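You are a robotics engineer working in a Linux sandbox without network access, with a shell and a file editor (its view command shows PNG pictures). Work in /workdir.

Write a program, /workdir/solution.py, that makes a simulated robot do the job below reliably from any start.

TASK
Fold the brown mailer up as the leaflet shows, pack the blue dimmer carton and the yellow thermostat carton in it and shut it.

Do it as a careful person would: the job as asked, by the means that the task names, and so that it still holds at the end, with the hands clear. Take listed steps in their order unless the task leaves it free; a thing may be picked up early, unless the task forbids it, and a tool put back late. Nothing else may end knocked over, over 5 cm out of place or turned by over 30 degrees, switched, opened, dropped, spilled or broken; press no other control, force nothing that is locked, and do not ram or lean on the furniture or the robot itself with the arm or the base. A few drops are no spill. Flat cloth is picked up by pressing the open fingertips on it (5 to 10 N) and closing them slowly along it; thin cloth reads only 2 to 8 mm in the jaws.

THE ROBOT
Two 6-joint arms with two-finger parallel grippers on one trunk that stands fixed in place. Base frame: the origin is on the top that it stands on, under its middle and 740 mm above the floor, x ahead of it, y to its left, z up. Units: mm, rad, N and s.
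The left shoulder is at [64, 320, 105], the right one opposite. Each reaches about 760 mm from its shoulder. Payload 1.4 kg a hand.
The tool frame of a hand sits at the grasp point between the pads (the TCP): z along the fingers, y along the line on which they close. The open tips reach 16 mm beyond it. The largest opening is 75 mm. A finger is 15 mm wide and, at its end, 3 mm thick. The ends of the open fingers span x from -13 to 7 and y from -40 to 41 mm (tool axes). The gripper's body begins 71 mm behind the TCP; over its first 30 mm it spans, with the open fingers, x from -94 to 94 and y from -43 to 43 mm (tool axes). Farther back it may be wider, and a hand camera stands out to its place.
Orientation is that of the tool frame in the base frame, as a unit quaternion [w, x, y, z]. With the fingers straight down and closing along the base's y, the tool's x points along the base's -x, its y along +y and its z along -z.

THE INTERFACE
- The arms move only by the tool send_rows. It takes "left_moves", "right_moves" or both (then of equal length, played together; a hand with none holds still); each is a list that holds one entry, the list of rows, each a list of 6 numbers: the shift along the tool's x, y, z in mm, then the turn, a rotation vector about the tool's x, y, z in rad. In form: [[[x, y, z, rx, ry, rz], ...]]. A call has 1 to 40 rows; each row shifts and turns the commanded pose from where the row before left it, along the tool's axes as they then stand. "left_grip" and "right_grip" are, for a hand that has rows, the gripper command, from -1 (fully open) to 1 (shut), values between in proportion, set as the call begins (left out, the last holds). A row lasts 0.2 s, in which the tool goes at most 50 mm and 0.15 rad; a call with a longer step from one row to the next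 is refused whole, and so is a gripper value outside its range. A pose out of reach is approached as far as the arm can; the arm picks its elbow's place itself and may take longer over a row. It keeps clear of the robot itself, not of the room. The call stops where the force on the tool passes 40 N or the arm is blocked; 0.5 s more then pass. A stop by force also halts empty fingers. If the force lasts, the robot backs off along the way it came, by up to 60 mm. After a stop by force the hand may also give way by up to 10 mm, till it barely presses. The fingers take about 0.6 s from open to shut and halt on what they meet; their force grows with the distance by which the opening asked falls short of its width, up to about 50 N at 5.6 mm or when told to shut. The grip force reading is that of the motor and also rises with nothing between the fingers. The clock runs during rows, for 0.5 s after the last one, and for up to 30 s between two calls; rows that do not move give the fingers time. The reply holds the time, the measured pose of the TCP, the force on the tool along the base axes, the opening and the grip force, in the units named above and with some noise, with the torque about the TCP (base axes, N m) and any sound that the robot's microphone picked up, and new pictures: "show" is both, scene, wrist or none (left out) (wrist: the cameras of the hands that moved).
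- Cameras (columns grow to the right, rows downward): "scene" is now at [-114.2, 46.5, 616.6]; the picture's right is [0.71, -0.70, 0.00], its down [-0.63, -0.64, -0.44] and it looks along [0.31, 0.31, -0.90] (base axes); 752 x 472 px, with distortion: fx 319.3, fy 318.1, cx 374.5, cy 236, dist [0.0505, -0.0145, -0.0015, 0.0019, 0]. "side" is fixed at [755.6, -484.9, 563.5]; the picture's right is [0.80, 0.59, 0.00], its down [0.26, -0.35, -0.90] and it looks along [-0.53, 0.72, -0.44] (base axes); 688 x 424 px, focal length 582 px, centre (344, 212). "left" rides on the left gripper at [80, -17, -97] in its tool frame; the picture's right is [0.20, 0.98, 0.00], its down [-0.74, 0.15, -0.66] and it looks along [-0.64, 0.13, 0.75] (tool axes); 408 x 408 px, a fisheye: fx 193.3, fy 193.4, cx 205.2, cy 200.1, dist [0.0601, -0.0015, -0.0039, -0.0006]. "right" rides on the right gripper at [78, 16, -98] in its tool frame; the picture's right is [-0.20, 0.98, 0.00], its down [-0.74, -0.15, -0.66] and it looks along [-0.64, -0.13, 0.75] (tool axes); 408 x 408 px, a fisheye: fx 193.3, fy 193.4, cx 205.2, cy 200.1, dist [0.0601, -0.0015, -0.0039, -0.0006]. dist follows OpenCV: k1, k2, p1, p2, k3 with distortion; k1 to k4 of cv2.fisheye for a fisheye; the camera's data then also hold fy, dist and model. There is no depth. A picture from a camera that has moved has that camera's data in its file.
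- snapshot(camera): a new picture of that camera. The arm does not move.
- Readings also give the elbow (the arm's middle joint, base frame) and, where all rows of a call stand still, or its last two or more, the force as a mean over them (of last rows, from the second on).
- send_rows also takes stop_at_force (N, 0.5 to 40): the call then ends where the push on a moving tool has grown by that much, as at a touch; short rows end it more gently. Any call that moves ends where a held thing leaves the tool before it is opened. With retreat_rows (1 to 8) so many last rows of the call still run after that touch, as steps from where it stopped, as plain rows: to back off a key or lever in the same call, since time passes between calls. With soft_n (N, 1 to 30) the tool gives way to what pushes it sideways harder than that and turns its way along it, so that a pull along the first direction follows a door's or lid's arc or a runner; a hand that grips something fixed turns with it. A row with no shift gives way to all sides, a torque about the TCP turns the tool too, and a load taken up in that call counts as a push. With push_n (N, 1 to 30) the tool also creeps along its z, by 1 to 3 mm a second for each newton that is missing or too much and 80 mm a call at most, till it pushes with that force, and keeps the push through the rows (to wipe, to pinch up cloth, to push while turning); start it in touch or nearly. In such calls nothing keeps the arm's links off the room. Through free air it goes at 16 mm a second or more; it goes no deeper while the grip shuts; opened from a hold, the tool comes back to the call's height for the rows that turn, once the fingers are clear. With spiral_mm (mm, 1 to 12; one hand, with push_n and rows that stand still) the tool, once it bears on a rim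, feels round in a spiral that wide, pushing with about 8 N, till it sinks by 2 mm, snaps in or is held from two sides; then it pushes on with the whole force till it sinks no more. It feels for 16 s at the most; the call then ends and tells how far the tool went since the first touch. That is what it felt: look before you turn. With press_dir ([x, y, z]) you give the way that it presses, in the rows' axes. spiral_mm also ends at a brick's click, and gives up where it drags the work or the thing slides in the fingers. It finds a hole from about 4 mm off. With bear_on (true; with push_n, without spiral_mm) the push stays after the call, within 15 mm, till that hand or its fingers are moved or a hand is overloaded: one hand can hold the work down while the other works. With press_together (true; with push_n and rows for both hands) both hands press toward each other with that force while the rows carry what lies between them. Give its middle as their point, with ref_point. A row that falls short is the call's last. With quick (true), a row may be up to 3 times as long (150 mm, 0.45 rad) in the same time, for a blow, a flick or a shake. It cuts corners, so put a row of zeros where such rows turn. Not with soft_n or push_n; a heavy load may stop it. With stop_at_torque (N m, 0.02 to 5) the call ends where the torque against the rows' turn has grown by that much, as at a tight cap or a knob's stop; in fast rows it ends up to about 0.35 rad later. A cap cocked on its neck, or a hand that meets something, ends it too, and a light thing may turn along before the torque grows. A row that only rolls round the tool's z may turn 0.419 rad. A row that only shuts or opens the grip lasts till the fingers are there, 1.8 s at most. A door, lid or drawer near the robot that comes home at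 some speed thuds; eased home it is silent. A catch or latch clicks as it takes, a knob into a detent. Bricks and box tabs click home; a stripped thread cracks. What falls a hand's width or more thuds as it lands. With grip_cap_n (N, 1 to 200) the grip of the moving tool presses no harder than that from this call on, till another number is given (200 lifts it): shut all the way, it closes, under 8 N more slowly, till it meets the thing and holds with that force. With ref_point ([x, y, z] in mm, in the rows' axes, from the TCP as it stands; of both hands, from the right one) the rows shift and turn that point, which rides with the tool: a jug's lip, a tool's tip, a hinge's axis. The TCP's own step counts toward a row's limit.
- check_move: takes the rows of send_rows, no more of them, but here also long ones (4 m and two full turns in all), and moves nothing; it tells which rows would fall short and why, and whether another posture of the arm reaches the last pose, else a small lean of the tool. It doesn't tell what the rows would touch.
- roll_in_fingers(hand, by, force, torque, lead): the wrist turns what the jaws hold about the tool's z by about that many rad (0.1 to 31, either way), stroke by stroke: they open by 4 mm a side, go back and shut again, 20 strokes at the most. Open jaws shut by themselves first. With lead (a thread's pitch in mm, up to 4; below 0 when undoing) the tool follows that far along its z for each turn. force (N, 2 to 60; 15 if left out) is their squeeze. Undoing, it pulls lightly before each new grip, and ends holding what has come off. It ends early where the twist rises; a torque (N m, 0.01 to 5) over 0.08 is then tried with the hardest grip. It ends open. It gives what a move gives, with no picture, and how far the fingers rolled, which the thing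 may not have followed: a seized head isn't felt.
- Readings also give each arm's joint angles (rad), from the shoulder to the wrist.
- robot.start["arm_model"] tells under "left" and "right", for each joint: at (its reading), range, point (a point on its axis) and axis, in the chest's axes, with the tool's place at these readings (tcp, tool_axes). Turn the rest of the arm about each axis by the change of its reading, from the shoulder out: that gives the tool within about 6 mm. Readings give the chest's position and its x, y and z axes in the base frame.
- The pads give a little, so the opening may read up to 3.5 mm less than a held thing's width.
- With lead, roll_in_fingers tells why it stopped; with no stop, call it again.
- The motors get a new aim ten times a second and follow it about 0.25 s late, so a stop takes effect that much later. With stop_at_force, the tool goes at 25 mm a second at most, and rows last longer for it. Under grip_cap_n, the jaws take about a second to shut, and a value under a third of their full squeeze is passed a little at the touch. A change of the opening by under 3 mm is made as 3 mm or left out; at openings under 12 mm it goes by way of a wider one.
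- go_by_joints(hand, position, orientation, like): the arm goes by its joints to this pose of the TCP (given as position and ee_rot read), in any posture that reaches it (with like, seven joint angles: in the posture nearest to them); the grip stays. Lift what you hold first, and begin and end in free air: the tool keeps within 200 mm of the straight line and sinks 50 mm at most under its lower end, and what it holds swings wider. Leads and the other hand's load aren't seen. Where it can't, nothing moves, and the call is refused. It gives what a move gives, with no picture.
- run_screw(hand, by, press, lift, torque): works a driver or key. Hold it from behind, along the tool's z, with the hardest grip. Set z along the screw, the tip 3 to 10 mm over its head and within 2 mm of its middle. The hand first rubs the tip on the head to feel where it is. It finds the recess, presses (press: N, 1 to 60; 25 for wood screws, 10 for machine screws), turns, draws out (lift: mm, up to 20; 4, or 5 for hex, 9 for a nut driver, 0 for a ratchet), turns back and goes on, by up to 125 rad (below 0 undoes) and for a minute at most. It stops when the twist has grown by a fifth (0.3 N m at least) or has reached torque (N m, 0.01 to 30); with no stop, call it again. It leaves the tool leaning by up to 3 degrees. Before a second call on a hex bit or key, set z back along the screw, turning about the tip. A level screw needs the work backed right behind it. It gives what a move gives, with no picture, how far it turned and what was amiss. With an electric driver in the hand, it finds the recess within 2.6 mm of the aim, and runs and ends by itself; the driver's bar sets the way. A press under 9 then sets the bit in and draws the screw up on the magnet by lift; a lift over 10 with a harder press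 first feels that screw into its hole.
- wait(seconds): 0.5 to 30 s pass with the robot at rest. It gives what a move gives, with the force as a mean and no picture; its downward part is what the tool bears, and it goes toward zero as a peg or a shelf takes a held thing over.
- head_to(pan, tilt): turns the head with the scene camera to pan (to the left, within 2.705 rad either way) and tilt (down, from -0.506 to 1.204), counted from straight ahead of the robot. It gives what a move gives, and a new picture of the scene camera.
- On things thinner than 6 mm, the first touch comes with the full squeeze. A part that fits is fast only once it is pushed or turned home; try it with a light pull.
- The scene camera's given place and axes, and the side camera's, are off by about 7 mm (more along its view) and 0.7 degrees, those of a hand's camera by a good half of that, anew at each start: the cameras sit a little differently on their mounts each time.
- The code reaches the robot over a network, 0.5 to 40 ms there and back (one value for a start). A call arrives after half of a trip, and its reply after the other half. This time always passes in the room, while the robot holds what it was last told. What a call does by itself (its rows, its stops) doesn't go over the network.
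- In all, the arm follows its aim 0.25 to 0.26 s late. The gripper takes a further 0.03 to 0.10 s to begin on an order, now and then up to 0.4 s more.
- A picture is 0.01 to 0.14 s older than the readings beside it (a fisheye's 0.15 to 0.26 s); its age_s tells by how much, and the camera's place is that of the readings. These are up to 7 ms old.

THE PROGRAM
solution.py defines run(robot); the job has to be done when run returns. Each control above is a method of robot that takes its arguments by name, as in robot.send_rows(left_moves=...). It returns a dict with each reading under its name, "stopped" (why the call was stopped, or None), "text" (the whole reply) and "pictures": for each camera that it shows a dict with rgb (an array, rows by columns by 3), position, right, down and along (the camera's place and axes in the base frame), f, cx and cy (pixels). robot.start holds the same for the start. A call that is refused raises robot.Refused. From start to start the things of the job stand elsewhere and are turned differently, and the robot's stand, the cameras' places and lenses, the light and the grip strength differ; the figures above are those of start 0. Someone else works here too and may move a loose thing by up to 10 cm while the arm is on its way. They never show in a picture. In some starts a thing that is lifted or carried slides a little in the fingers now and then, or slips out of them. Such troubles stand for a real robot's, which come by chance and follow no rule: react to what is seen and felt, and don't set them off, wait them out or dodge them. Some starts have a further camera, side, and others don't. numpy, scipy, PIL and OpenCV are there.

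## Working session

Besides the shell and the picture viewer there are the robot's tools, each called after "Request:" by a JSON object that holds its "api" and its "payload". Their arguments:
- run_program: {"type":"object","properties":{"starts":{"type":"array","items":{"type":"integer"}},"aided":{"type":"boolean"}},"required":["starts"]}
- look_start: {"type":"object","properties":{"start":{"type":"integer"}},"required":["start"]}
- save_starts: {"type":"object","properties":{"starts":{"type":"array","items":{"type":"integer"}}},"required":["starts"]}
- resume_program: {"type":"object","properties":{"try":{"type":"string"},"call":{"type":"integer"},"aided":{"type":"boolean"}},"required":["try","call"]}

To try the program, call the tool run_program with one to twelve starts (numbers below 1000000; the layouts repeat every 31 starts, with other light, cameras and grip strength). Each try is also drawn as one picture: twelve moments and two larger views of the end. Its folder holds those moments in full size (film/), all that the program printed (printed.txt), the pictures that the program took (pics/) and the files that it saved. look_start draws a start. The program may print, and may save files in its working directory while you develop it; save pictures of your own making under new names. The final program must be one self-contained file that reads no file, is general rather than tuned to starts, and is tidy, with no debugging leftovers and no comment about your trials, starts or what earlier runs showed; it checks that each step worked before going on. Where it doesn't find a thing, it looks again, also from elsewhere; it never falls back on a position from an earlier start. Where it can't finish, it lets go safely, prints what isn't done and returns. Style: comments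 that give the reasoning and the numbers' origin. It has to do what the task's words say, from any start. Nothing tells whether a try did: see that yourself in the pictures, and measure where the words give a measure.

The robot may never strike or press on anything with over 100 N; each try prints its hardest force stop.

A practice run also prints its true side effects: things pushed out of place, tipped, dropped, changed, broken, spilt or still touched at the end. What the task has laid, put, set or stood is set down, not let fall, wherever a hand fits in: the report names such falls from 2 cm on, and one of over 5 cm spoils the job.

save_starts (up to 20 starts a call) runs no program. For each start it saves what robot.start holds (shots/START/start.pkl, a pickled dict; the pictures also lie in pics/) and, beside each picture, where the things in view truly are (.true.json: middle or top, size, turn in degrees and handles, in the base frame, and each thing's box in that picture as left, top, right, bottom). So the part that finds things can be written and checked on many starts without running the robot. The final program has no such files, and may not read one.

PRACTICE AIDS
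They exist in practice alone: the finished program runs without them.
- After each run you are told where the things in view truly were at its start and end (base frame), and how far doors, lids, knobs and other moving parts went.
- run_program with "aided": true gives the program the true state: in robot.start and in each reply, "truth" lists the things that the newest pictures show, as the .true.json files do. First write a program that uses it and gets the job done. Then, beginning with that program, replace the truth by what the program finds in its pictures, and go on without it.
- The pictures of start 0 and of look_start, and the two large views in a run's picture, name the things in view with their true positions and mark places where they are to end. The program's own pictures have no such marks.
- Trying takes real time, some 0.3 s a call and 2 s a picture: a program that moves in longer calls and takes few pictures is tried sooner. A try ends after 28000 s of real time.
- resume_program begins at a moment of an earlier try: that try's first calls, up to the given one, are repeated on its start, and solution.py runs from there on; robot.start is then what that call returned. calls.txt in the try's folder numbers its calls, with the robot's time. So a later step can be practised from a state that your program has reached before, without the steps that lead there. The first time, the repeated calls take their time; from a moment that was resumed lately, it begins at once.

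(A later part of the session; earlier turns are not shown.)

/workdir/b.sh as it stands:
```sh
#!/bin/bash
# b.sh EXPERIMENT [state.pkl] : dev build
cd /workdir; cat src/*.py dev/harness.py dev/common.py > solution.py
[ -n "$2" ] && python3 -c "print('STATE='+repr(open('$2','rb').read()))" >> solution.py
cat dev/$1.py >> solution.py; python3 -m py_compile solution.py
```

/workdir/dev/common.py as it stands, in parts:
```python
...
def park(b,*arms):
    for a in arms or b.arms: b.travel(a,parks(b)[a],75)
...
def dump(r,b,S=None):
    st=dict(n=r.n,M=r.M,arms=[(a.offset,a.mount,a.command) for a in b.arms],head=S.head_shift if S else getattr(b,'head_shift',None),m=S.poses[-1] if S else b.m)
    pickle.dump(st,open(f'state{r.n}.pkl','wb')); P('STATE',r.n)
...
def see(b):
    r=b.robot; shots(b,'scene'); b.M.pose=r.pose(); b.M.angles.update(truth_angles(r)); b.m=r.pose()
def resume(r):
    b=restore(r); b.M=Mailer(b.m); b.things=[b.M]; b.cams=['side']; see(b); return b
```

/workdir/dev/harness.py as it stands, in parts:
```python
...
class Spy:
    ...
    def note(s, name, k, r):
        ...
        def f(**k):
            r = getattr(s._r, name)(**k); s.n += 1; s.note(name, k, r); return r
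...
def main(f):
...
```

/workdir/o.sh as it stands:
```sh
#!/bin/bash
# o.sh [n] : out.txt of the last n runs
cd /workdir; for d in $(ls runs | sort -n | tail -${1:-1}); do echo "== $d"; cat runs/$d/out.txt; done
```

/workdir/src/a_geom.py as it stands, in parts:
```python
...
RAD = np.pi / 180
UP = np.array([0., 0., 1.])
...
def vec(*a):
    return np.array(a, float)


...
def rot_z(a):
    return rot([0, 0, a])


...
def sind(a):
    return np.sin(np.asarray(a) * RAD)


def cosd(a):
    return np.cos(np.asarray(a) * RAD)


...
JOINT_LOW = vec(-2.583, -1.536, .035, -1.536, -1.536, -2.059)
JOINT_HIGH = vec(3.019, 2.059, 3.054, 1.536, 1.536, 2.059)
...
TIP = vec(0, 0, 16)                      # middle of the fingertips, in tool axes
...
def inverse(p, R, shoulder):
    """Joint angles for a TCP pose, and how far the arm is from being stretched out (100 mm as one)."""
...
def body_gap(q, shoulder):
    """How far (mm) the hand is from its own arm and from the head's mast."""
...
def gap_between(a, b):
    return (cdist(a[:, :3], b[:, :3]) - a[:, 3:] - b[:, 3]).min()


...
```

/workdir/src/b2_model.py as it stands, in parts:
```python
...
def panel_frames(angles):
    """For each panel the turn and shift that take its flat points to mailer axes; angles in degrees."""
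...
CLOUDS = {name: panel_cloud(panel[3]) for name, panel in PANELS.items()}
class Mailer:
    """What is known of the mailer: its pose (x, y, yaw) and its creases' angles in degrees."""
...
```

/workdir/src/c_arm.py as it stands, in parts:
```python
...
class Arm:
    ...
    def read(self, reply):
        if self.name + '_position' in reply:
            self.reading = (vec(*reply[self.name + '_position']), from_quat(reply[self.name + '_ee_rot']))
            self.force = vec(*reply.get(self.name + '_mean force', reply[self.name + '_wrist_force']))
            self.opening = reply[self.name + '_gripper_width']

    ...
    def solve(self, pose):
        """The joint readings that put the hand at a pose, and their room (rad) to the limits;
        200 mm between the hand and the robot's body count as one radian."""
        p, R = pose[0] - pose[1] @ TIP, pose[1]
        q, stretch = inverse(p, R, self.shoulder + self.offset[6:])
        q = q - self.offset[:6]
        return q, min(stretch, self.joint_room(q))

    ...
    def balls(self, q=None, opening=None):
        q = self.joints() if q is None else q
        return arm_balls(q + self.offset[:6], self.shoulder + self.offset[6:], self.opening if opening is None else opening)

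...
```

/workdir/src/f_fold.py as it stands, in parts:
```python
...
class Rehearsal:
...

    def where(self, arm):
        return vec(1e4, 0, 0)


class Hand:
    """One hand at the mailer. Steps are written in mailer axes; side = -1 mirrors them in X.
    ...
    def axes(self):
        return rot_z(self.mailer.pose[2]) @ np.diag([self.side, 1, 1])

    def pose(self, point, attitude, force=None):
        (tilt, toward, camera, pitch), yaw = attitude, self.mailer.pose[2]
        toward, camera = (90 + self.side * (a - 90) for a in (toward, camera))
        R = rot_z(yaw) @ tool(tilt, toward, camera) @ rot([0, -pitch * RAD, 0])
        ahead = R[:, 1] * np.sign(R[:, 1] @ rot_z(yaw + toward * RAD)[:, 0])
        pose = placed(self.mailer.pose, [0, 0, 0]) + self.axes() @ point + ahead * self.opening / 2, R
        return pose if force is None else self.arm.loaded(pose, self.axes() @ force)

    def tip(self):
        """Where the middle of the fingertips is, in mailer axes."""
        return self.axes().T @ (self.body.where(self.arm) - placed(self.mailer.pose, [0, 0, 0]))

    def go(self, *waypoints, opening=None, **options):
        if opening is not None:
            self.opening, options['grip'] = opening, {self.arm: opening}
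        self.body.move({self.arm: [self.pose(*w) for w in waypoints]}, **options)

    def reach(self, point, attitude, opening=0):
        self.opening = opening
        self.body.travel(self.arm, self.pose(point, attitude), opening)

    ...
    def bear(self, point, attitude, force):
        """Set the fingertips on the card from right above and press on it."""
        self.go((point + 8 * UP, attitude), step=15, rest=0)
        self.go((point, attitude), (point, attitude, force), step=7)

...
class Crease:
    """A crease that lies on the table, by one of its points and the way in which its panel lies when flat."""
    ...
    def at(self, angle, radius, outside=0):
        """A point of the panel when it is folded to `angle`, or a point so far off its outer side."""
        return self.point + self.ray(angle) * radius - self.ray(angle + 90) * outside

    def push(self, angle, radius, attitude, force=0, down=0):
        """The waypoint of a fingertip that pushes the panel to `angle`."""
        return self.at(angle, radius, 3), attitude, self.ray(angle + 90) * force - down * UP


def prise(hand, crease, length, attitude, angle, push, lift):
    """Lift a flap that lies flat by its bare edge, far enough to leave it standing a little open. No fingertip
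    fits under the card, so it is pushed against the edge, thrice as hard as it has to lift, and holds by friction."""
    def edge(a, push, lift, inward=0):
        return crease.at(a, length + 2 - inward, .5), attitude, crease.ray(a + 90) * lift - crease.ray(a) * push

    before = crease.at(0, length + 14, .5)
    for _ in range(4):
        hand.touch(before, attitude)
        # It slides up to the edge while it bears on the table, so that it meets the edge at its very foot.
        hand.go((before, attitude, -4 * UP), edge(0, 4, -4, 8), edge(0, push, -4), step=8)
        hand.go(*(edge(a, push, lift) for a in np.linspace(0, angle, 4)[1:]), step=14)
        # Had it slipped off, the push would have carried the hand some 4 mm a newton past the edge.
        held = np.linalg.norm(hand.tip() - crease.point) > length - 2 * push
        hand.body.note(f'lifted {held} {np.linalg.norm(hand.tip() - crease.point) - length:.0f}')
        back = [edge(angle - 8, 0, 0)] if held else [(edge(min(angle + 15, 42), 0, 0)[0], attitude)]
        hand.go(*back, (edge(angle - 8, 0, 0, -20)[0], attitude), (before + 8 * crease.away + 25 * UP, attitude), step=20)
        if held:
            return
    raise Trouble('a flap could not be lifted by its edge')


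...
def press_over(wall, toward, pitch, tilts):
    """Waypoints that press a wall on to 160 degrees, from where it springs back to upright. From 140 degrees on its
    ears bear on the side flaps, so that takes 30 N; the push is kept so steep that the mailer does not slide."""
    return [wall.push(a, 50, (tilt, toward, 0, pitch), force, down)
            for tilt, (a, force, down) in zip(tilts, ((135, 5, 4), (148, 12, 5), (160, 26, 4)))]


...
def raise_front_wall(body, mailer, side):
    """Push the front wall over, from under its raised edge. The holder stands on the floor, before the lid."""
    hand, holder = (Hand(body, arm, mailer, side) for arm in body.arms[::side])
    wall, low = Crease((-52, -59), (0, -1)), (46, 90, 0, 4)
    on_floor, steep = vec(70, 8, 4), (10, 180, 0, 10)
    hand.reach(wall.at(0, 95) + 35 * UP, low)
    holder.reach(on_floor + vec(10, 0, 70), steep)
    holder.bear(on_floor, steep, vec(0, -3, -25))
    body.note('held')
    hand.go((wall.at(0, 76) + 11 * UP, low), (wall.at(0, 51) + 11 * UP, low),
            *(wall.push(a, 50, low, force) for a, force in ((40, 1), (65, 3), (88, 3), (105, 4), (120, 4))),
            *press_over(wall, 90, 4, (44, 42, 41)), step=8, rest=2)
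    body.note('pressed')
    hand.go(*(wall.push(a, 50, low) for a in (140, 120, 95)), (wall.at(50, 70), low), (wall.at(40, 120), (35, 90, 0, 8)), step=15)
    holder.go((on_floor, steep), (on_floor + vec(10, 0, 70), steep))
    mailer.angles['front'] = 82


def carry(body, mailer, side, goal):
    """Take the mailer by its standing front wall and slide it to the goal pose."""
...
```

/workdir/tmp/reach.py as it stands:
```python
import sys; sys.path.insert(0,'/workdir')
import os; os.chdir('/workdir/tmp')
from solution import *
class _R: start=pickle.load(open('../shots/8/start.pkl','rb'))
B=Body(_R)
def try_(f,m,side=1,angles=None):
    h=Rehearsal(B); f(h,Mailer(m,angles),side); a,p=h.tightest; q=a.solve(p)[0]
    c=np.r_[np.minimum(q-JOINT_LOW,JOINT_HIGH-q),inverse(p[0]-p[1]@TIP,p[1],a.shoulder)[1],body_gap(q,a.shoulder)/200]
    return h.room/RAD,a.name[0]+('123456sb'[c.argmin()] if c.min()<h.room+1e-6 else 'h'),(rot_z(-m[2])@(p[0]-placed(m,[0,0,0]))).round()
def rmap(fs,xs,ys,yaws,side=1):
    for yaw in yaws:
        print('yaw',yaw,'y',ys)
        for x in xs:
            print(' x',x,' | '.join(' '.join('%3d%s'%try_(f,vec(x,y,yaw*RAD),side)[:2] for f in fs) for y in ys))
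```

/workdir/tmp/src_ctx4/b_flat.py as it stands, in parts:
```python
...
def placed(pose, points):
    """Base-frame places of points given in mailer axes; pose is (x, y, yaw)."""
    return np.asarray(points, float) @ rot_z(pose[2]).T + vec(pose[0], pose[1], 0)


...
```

```bash
cd /workdir; python3 - <<'E'
s=open('src/f_fold.py').read()
s=s.replace('''    def reach(self, point''','''    def follow(self, *waypoints, **options):
        """Go through waypoints one at a time, and make up at each for what the fingertips fell short by at the last:
        the creases' forces are known only roughly, and the arm is soft."""
        lag = np.zeros(3)
        for point, attitude, *force in waypoints:
            self.go((point + lag, attitude, *force), **options)
            lag += .8 * self.axes().T @ (self.pose(point, attitude)[0] - self.body.where(self.arm, self.pose(point, attitude)[0]))
            lag *= min(1, 30 / (np.linalg.norm(lag) + 1e-9))
            self.body.note(f'follow {point} lag {lag}')
        return lag

    def reach(self, point''')
s=s.replace('''    def where(self, arm):
        return vec(1e4, 0, 0)''','''    def where(self, arm, expected):
        return expected''')
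s=s.replace('''    def tip(self):
        """Where the middle of the fingertips is, in mailer axes."""
        return self.axes().T @ (self.body.where(self.arm) - placed(self.mailer.pose, [0, 0, 0]))
''','''    def miss(self, point, attitude):
        """From a waypoint to where the fingertips are, in mailer axes."""
        expected = self.pose(point, attitude)[0]
        return self.axes().T @ (self.body.where(self.arm, expected) - expected)
''')
s=s.replace("lag += .8 * self.axes().T @ (self.pose(point, attitude)[0] - self.body.where(self.arm, self.pose(point, attitude)[0]))","lag -= .8 * self.miss(point, attitude)")
s=s.replace('''        held = np.linalg.norm(hand.tip() - crease.point) > length - 2 * push
        hand.body.note(f'lifted {held} {np.linalg.norm(hand.tip() - crease.point) - length:.0f}')
''','''        point = edge(angle, 0, 0)[0]
        held = np.linalg.norm(point + hand.miss(point, attitude) - crease.point) > length - 2 * push
        hand.body.note(f'lifted {held}')
''')
s=s.replace('''    hand.go((wall.at(0, 76) + 11 * UP, low), (wall.at(0, 51) + 11 * UP, low),
            *(wall.push(a, 50, low, force) for a, force in ((40, 1), (65, 3), (88, 3), (105, 4), (120, 4))),
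            *press_over(wall, 90, 4, (44, 42, 41)), step=8, rest=2)
''','''    hand.go((wall.at(0, 76) + 11 * UP, low), (wall.at(0, 51) + 11 * UP, low), step=10, rest=0)
    hand.follow(*(wall.push(a, 50, low, force) for a, force in ((40, 3), (60, 5), (80, 5), (100, 5), (120, 5), (137, 6))), step=8)
    hand.go(wall.push(146, 50, (41, 90, 0, 4), 15), wall.push(150, 50, (41, 90, 0, 4), 26), step=8, rest=2)
''')
open('src/f_fold.py','w').write(s)
s=open('src/c_arm.py').read()
s=s.replace('''    def where(self, arm):
''','''    def where(self, arm, expected):
''')
open('src/c_arm.py','w').write(s)
E
cat > dev/x8.py <<'E'
def ex(r):
    b=resume(r); L,R=b.arms; b.cams=[]; real=type(r._r).__name__!='Fake'; b.who='l'
    raise_front_wall(b,b.M,1); b.note('done'); park(b,L)
    if real: see(b)
    dump(r,b); b.who='r'
    if b.M.angles['front']<60: return
    carry(b,b.M,1,vec(290,0,270*RAD)); park(b); b.note('done'); see(b); dump(r,b)
run=main(ex)
E
./b.sh x8 runs/046_start8/state95.pkl; N=3 python3 tmp/dry.py 8 287 -20 195
```

```text
STATE 132
calls 132 t 0.0 cpu 0
```

Request:
{"api": "resume_program", "payload": {"try": "046_start8", "call": 95, "aided": true}}

```text
start 8: the program ran to its end; ended at 256 s after 38 calls; force stops 0; side effects: none; picture: runs/047_start8/film.png
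truly, at the start (base frame, mm): brown mailer middle [219.0, 135.0, 2.0], turned 94.0 degrees; blue dimmer carton middle [252.0, 468.0, 19.0], turned 48.0 degrees; brown mailer inside top [215.0, 135.0, 3.0], turned 94.0 degrees; yellow thermostat carton middle [185.0, 528.0, 17.0], turned 48.0 degrees; order board middle [220.0, 497.0, 4.0], turned 48.0 degrees; brown mailer left inner wall middle [233.0, -59.0, 2.0], turned to 0.0 degrees (shut 90.0, open 0.0); brown mailer left wall top middle [230.0, -25.0, 2.0], turned to 0.0 degrees (shut 90.0, open 0.0); brown mailer left front ear middle [316.0, 25.0, 2.0], turned to -0.0 degrees (shut 90.0, open 0.0); brown mailer left outer wall middle [228.0, 10.0, 2.0], turned to -0.0 degrees (shut 90.0, open 0.0); brown mailer right inner wall middle [205.0, 328.0, 2.0], turned to 0.0 degrees (shut 90.0, open 0.0); brown mailer right wall top middle [207.0, 294.0, 2.0], turned to 0.0 degrees (shut 90.0, open 0.0); brown mailer left back ear middle [138.0, 12.0, 2.0], turned to 0.0 degrees (shut 90.0, open 0.0); brown mailer right back ear middle [122.0, 244.0, 2.0], turned to 0.0 degrees (shut 90.0, open 0.0); brown mailer right outer wall middle [210.0, 259.0, 2.0], turned to -0.0 degrees (shut 90.0, open 0.0)
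truly, at the end (base frame, mm): brown mailer middle [291.0, -1.0, 2.0], turned -90.0 degrees; blue dimmer carton middle [252.0, 468.0, 19.0], turned 48.0 degrees; brown mailer inside top [295.0, -1.0, 3.0], turned -90.0 degrees; yellow thermostat carton middle [185.0, 528.0, 17.0], turned 48.0 degrees; order board middle [220.0, 497.0, 4.0], turned 48.0 degrees; brown mailer left inner wall middle [293.0, 193.0, 3.0], turned to -0.0 degrees (shut 90.0, open 0.0); brown mailer right inner wall middle [290.0, -195.0, 2.0], turned to 0.0 degrees (shut 90.0, open 0.0); brown mailer left wall top middle [292.0, 159.0, 2.0], turned to 0.3 degrees (shut 90.0, open 0.0); brown mailer right wall top middle [290.0, -161.0, 2.0], turned to -0.0 degrees (shut 90.0, open 0.0); brown mailer left front ear middle [221.0, 115.0, 30.0], turned to -15.5 degrees (shut 90.0, open 0.0); brown mailer right front ear middle [219.0, -115.0, 30.0], turned to -15.5 degrees (shut 90.0, open 0.0); brown mailer left outer wall middle [292.0, 124.0, 2.0], turned to 0.6 degrees (shut 90.0, open 0.0); brown mailer right outer wall middle [290.0, -126.0, 2.0], turned to 0.0 degrees (shut 90.0, open 0.0); brown mailer left back ear middle [363.0, 114.0, 30.0], turned to -12.6 degrees (shut 90.0, open 0.0); brown mailer left lid wing middle [377.0, 104.0, 120.0], turned to 0.0 degrees (shut 90.0, open 0.0); brown mailer right back ear middle [362.0, -117.0, 30.0], turned to -12.6 degrees (shut 90.0, open 0.0)
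truly, parts that move: brown mailer left inner wall turns from 90 (shut) to 0 (open) degrees: 0 at the start, 0 to 0 on the way, -0 at the end; brown mailer left wall top turns from 90 (shut) to 0 (open) degrees: 0 at the start, 0 to 0.3 on the way, 0.3 at the end; brown mailer left front ear turns from 90 (shut) to 0 (open) degrees: -0 at the start, -33.8 to 0.3 on the way, -15.5 at the end; brown mailer left outer wall turns from 90 (shut) to 0 (open) degrees: -0 at the start, -0 to 3.8 on the way, 0.6 at the end; brown mailer right inner wall turns from 90 (shut) to 0 (open) degrees: 0 at the start, 0 to 0 on the way, 0 at the end; brown mailer right wall top turns from 90 (shut) to 0 (open) degrees: 0 at the start, 0 to 0 on the way, -0 at the end; brown mailer left back ear turns from 90 (shut) to 0 (open) degrees: 0 at the start, -27.7 to 0.4 on the way, -12.6 at the end; brown mailer right back ear turns from 90 (shut) to 0 (open) degrees: 0 at the start, -27.7 to 0.3 on the way, -12.6 at the end
```

```bash
cd /workdir; ./o.sh | cut -c1-240
```

```text
== 047_start8
101 held: l [ -49.4 -154.1   37.1] e[ 2.6 -0.1  0.6] F[ 0.8 -0.4  0.3] w0 | M[287.0, -20.0] -165.0 t0 bw=78 fw=28 lbe=-13 rbe=-13
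104 follow [-52.  -99.2  31.3] lag [-1.7 -1.8 -1.8]: l [-49.9 -96.9  33.6] e[  5.5  -8.1 -12.3] F[-7.4  1.8 -4.4] w0 | M[287.0, -20.0] -165.0 t0 bw=78 fw=46 rbe=-13
106 follow [-52.  -86.6  43.3] lag [-3.5 -2.1 -1.6]: l [-47.4 -88.4  43. ] e[  8.4 -14.8 -21. ] F[ 2.4 -4.4 -3.6] w0 | M[288.0, -21.0] -166.0 t1 bw=78 fw=58 rbe=-13
108 follow [-52.  -70.6  50.2] lag [-1.4  0.8  1.6]: l [-48.6 -81.5  46.2] e[  4.7 -16.7 -20. ] F[ 1.8 -5.  -2.4] w0 | M[290.0, -24.0] -168.0 t0 bw=78 fw=66 rbe=-13
110 follow [-52.  -53.3  51.3] lag [1.2 2.4 2.7]: l [-48.5 -65.6  49.9] e[  0.5 -14.5 -12.8] F[-4.2 -4.4  0.4] w0 | M[291.0, -26.0] -169.0 t0 bw=78 fw=86 rbe=-13
112 follow [-52.  -36.6  46.3] lag [-3.3  4.4  5.3]: l [-40.7 -48.9  43. ] e[  4.5 -10.4  -6.2] F[ 1.9 -4.4  0.9] w0 | M[291.0, -26.0] -169.0 t0 bw=78 fw=108 rbe=-13
114 follow [-52.  -24.5  37.8] lag [-6.9  6.2  8.1]: l [-42.8 -36.6  34.3] e[ 4.7 -5.6  1.8] F[ 1.  -4.7  2.7] w0 | M[291.0, -26.0] -169.0 t0 bw=78 fw=128 lbe=-13 rbe=-13
116 pressed: l [-43.3 -29.   21.7] e[-21.4  28.5  58.5] F[-0.3 -9.3 19.3] w0 | M[291.0, -26.0] -169.0 t0 bw=78 fw=149 lbe=-13 lfe=-34 rbe=-13 rfe=-34
119 done: l [ -35.4 -160.5   77. ] e[ 3.1  0.3 -1.7] F[ 0.3  0.1 -0.7] w0 | M[291.0, -26.0] -169.0 t0 bw=78 fw=81 lfe=-16 rbe=-13 rfe=-16
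STATE 121
125 gripped: r [ 46.3 -65.1  33.1] e[ 0.6  0.8 -3. ] F[0.8 0.3 0.1] w2 | M[292.0, -27.0] -169.0 t0 bw=78 fw=80 lfe=-16 rbe=-13 rfe=-16
127 turned: r [ 43.7 -63.9  36.5] e[-0.3  1.8 -1.5] F[-1.1 -0.2 -0.5] w2 | M[291.0, -1.0] -90.0 t1 bw=78 fw=79 lfe=-16 rbe=-13 rfe=-16
132 done: r [399.9 -57.2 109.9] e[ 0.9  3.8 -0.1] F[-0.5  1.1 -2.2] w75 | M[291.0, -1.0] -90.0 t0 lbe=-13 lfe=-16 rbe=-13 rfe=-16
STATE 133
calls 133 t 256.3 cpu 1
```

```bash
cd /workdir
cat > src/g_side.py <<'E'


# ------------------------------------------------------------------ the double side walls

def side_hands(body, mailer, side):
    return (Hand(body, arm, mailer, side) for arm in body.arms[::side])


def fold_ears(body, mailer, side):
    """Sweep both ears of one side round till they lie almost on their walls; they spring back to square."""
    holder, hand = side_hands(body, mailer, side)
    on_floor, leaning = vec(0, -8, 4), (35, 0, -90, 15)

    def round_ear(end, angle, radius=42):
        # The push is low down, where it tips the ear's wall least.
        return vec(90 + radius * cosd(angle), end * (62 - radius * sind(angle)), 20)

    holder.reach(on_floor + vec(-30, 0, 75), leaning)
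    front = [(round_ear(-1, a), (tilt, 90, 0, 28)) for a, tilt in ((-45, 22), (0, 22), (40, 20), (80, 8), (120, -8), (150, -16), (178, -16))]
    hand.reach(front[0][0] + vec(15, -10, 60), front[0][1])
    holder.bear(on_floor, leaning, -25 * UP)
    hand.go(*front, step=10, rest=2)
    body.note('front ear')
    hand.go(front[-2], (vec(66, -22, 45), front[4][1]), (vec(100, -15, 85), (5, 180, -20, 20)), (vec(175, 40, 70), (35, 180, -90, 10)), step=18, rest=0)
    back = [(round_ear(1, a), attitude) for a, attitude in (
        (-42, (50, 180, -90, 0)), (0, (50, 180, -90, 0)), (40, (50, 178, -92, 0)), (80, (48, 160, -105, 0)), (120, (44, 135, -115, 0)),
        (150, (40, 120, -115, 0)), (182, (40, 115, -115, 0)))]
    hand.go((vec(175, 92, 35), back[0][1]), *back, step=10, rest=2)
    body.note('back ear')
    hand.go(back[-2], (vec(62, 15, 45), back[-2][1]), (vec(90, -10, 90), (30, 150, -90, 10)), step=18)
    holder.go((on_floor, leaning), (on_floor + vec(-30, 0, 75), leaning))
    mailer.angles.update({ear + '+-'[side < 0]: 85 for ear in ('front ear', 'back ear')})


def crease_inner_wall(body, mailer, side):
    """Fold the inner wall over on to the outer one, which the holder keeps flat. Once the outer wall stands,
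    nothing backs it, and a push on the inner wall would only tip it."""
    holder, hand = side_hands(body, mailer, side)
    on_wall, leaning, upright, low = vec(112, -5, 4), (42, 0, -90, 10), (4, 180, -90, 3), (42, 180, -90, 5)
    inner = Crease((160, 0), (1, 0))
    holder.reach(on_wall + vec(-10, 0, 85), leaning)
    hand.reach(inner.at(0, 85) + 45 * UP, upright)
    holder.bear(on_wall, leaning, vec(5, 0, -22))
    prise(hand, inner, 63, upright, 52, 11, 3)
    body.note('prised')
    hand.go((inner.at(0, 85) + 20 * UP, low), (inner.at(0, 76) + 5 * UP, low), (inner.at(0, 54) + 5 * UP, low), step=8, rest=0)
    hand.follow(*(inner.push(a, 52, low, force) for a, force in ((30, 2), (60, 3), (90, 3), (120, 3), (145, 3), (160, 4))), step=10)
    hand.go(*(inner.push(a, 52, low) for a in (130, 100, 70)), (inner.at(60, 100), low), step=15)
    body.note('folded')
    holder.go((on_wall, leaning), (on_wall + vec(-10, 0, 85), leaning))
E
cat > tmp/steps.py <<'E'
from reach import *
class Log(Rehearsal):
    def move(s,paths,**k):
        for arm,poses in paths.items():
            for pose in poses if isinstance(poses,list) else [poses]:
                q,room=arm.solve(pose); bl=s.balls[arm]=arm.balls(q,s.w.get(arm,0) if 'grip' not in k else k['grip'].get(arm,0))
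                c=np.r_[np.minimum(q-JOINT_LOW,JOINT_HIGH-q),inverse(pose[0]-pose[1]@TIP,pose[1],arm.shoulder)[1],body_gap(q,arm.shoulder)/200]
                hh=gap_between(*s.balls.values()) if len(s.balls)==2 else 99
                fr=panel_frames(s.M.angles); lid=placed(s.M.pose,np.vstack([CLOUDS[n]@fr[n][0].T+fr[n][1] for n in s.parts])); lid=np.pad(lid,((0,0),(0,1)))
                lg=gap_between(bl[4:],lid); tb=(bl[8:,2]-bl[8:,3])[:25].min()
                if room/RAD<s.lim[0] or hh<s.lim[1] or lg<s.lim[2] or tb<5:
                    print(arm.name[0],(rot_z(-s.M.pose[2])@(pose[0]-placed(s.M.pose,[0,0,0]))).round(),'room %d%s hands %d lid %d(%d) table %d'%(room/RAD,'123456sb'[c.argmin()],hh,lg,4+(cdist(bl[4:,:3],lid[:,:3]).min(1)-bl[4:,3]).argmin(),tb))
        s.w.update(k.get('grip',{}))
    def travel(s,arm,pose,opening): s.w[arm]=opening; s.move({arm:pose})
def show(f,m,angles,side=1,lim=(8,25,10),parts=('lid','wing+','wing-','tuck','back')):
    h=Log(B); h.w={}; h.M=Mailer(m,angles); h.lim=lim; h.parts=parts; print('--',f.__name__); f(h,h.M,side)
A=vec(291,-1,-90*RAD); UPW=dict(back=78,front=80)
E
./b.sh x8 runs/047_start8/state133.pkl; cd tmp; python3 -c "
from steps import *
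show(fold_ears,A,UPW); show(crease_inner_wall,A,UPW)"
```

```text
-- fold_ears
l [-55. -46. -51.] room 28b hands 181 lid 30(17) table -1
r [54. 41. 20.] room 353 hands 73 lid 9(16) table 64
r [48. 63. 20.] room 403 hands 55 lid -4(16) table 65
r [54. 41. 20.] room 353 hands 73 lid 9(16) table 64
-- crease_inner_wall
l [112.  -5.  12.] room 35b hands 119 lid 0(10) table 46
l [112.  -5.   4.] room 34b hands 122 lid -2(10) table 38
l [ 64. -33. -61.] room 24b hands 151 lid 8(16) table -18
r [163.   6.  50.] room 26b hands 87 lid 7(10) table 100
r [116.  -4.  13.] room 22b hands 57 lid 9(10) table 47
l [112.  -5.   4.] room 34b hands 115 lid -2(10) table 38
```

```bash
cd /workdir; ls; wc -l src/*.py dev/*.py; cat b.sh o.sh
```

```text
__pycache__
b.sh
dev
o.sh
pics
runs
shots
solution.py
src
start0
tmp
  211 src/a_geom.py
   68 src/b2_model.py
  115 src/b_flat.py
  210 src/c_arm.py
   72 src/d_cal.py
   57 src/e_drag.py
  235 src/f_fold.py
   50 src/g_side.py
   18 dev/arm.py
   36 dev/cal0.py
   25 dev/cam.py
   15 dev/coll.py
   78 dev/common.py
   14 dev/e1.py
   27 dev/e2.py
   64 dev/fit0.py
   54 dev/h0.py
  175 dev/h1.py
   47 dev/harness.py
   24 dev/kin.py
   20 dev/sheet.py
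   31 dev/x1.py
   41 dev/x2.py
    4 dev/x3.py
   20 dev/x3b.py
    4 dev/x4.py
   28 dev/x5.py
   37 dev/x6.py
   17 dev/x7.py
    8 dev/x8.py
   21 dev/x9.py
 1826 total
#!/bin/bash
# b.sh EXPERIMENT [state.pkl] : dev build
cd /workdir; cat src/*.py dev/harness.py dev/common.py > solution.py
[ -n "$2" ] && python3 -c "print('STATE='+repr(open('$2','rb').read()))" >> solution.py
cat dev/$1.py >> solution.py; python3 -m py_compile solution.py
#!/bin/bash
# o.sh [n] : out.txt of the last n runs
cd /workdir; for d in $(ls runs | sort -n | tail -${1:-1}); do echo "== $d"; cat runs/$d/out.txt; done
```

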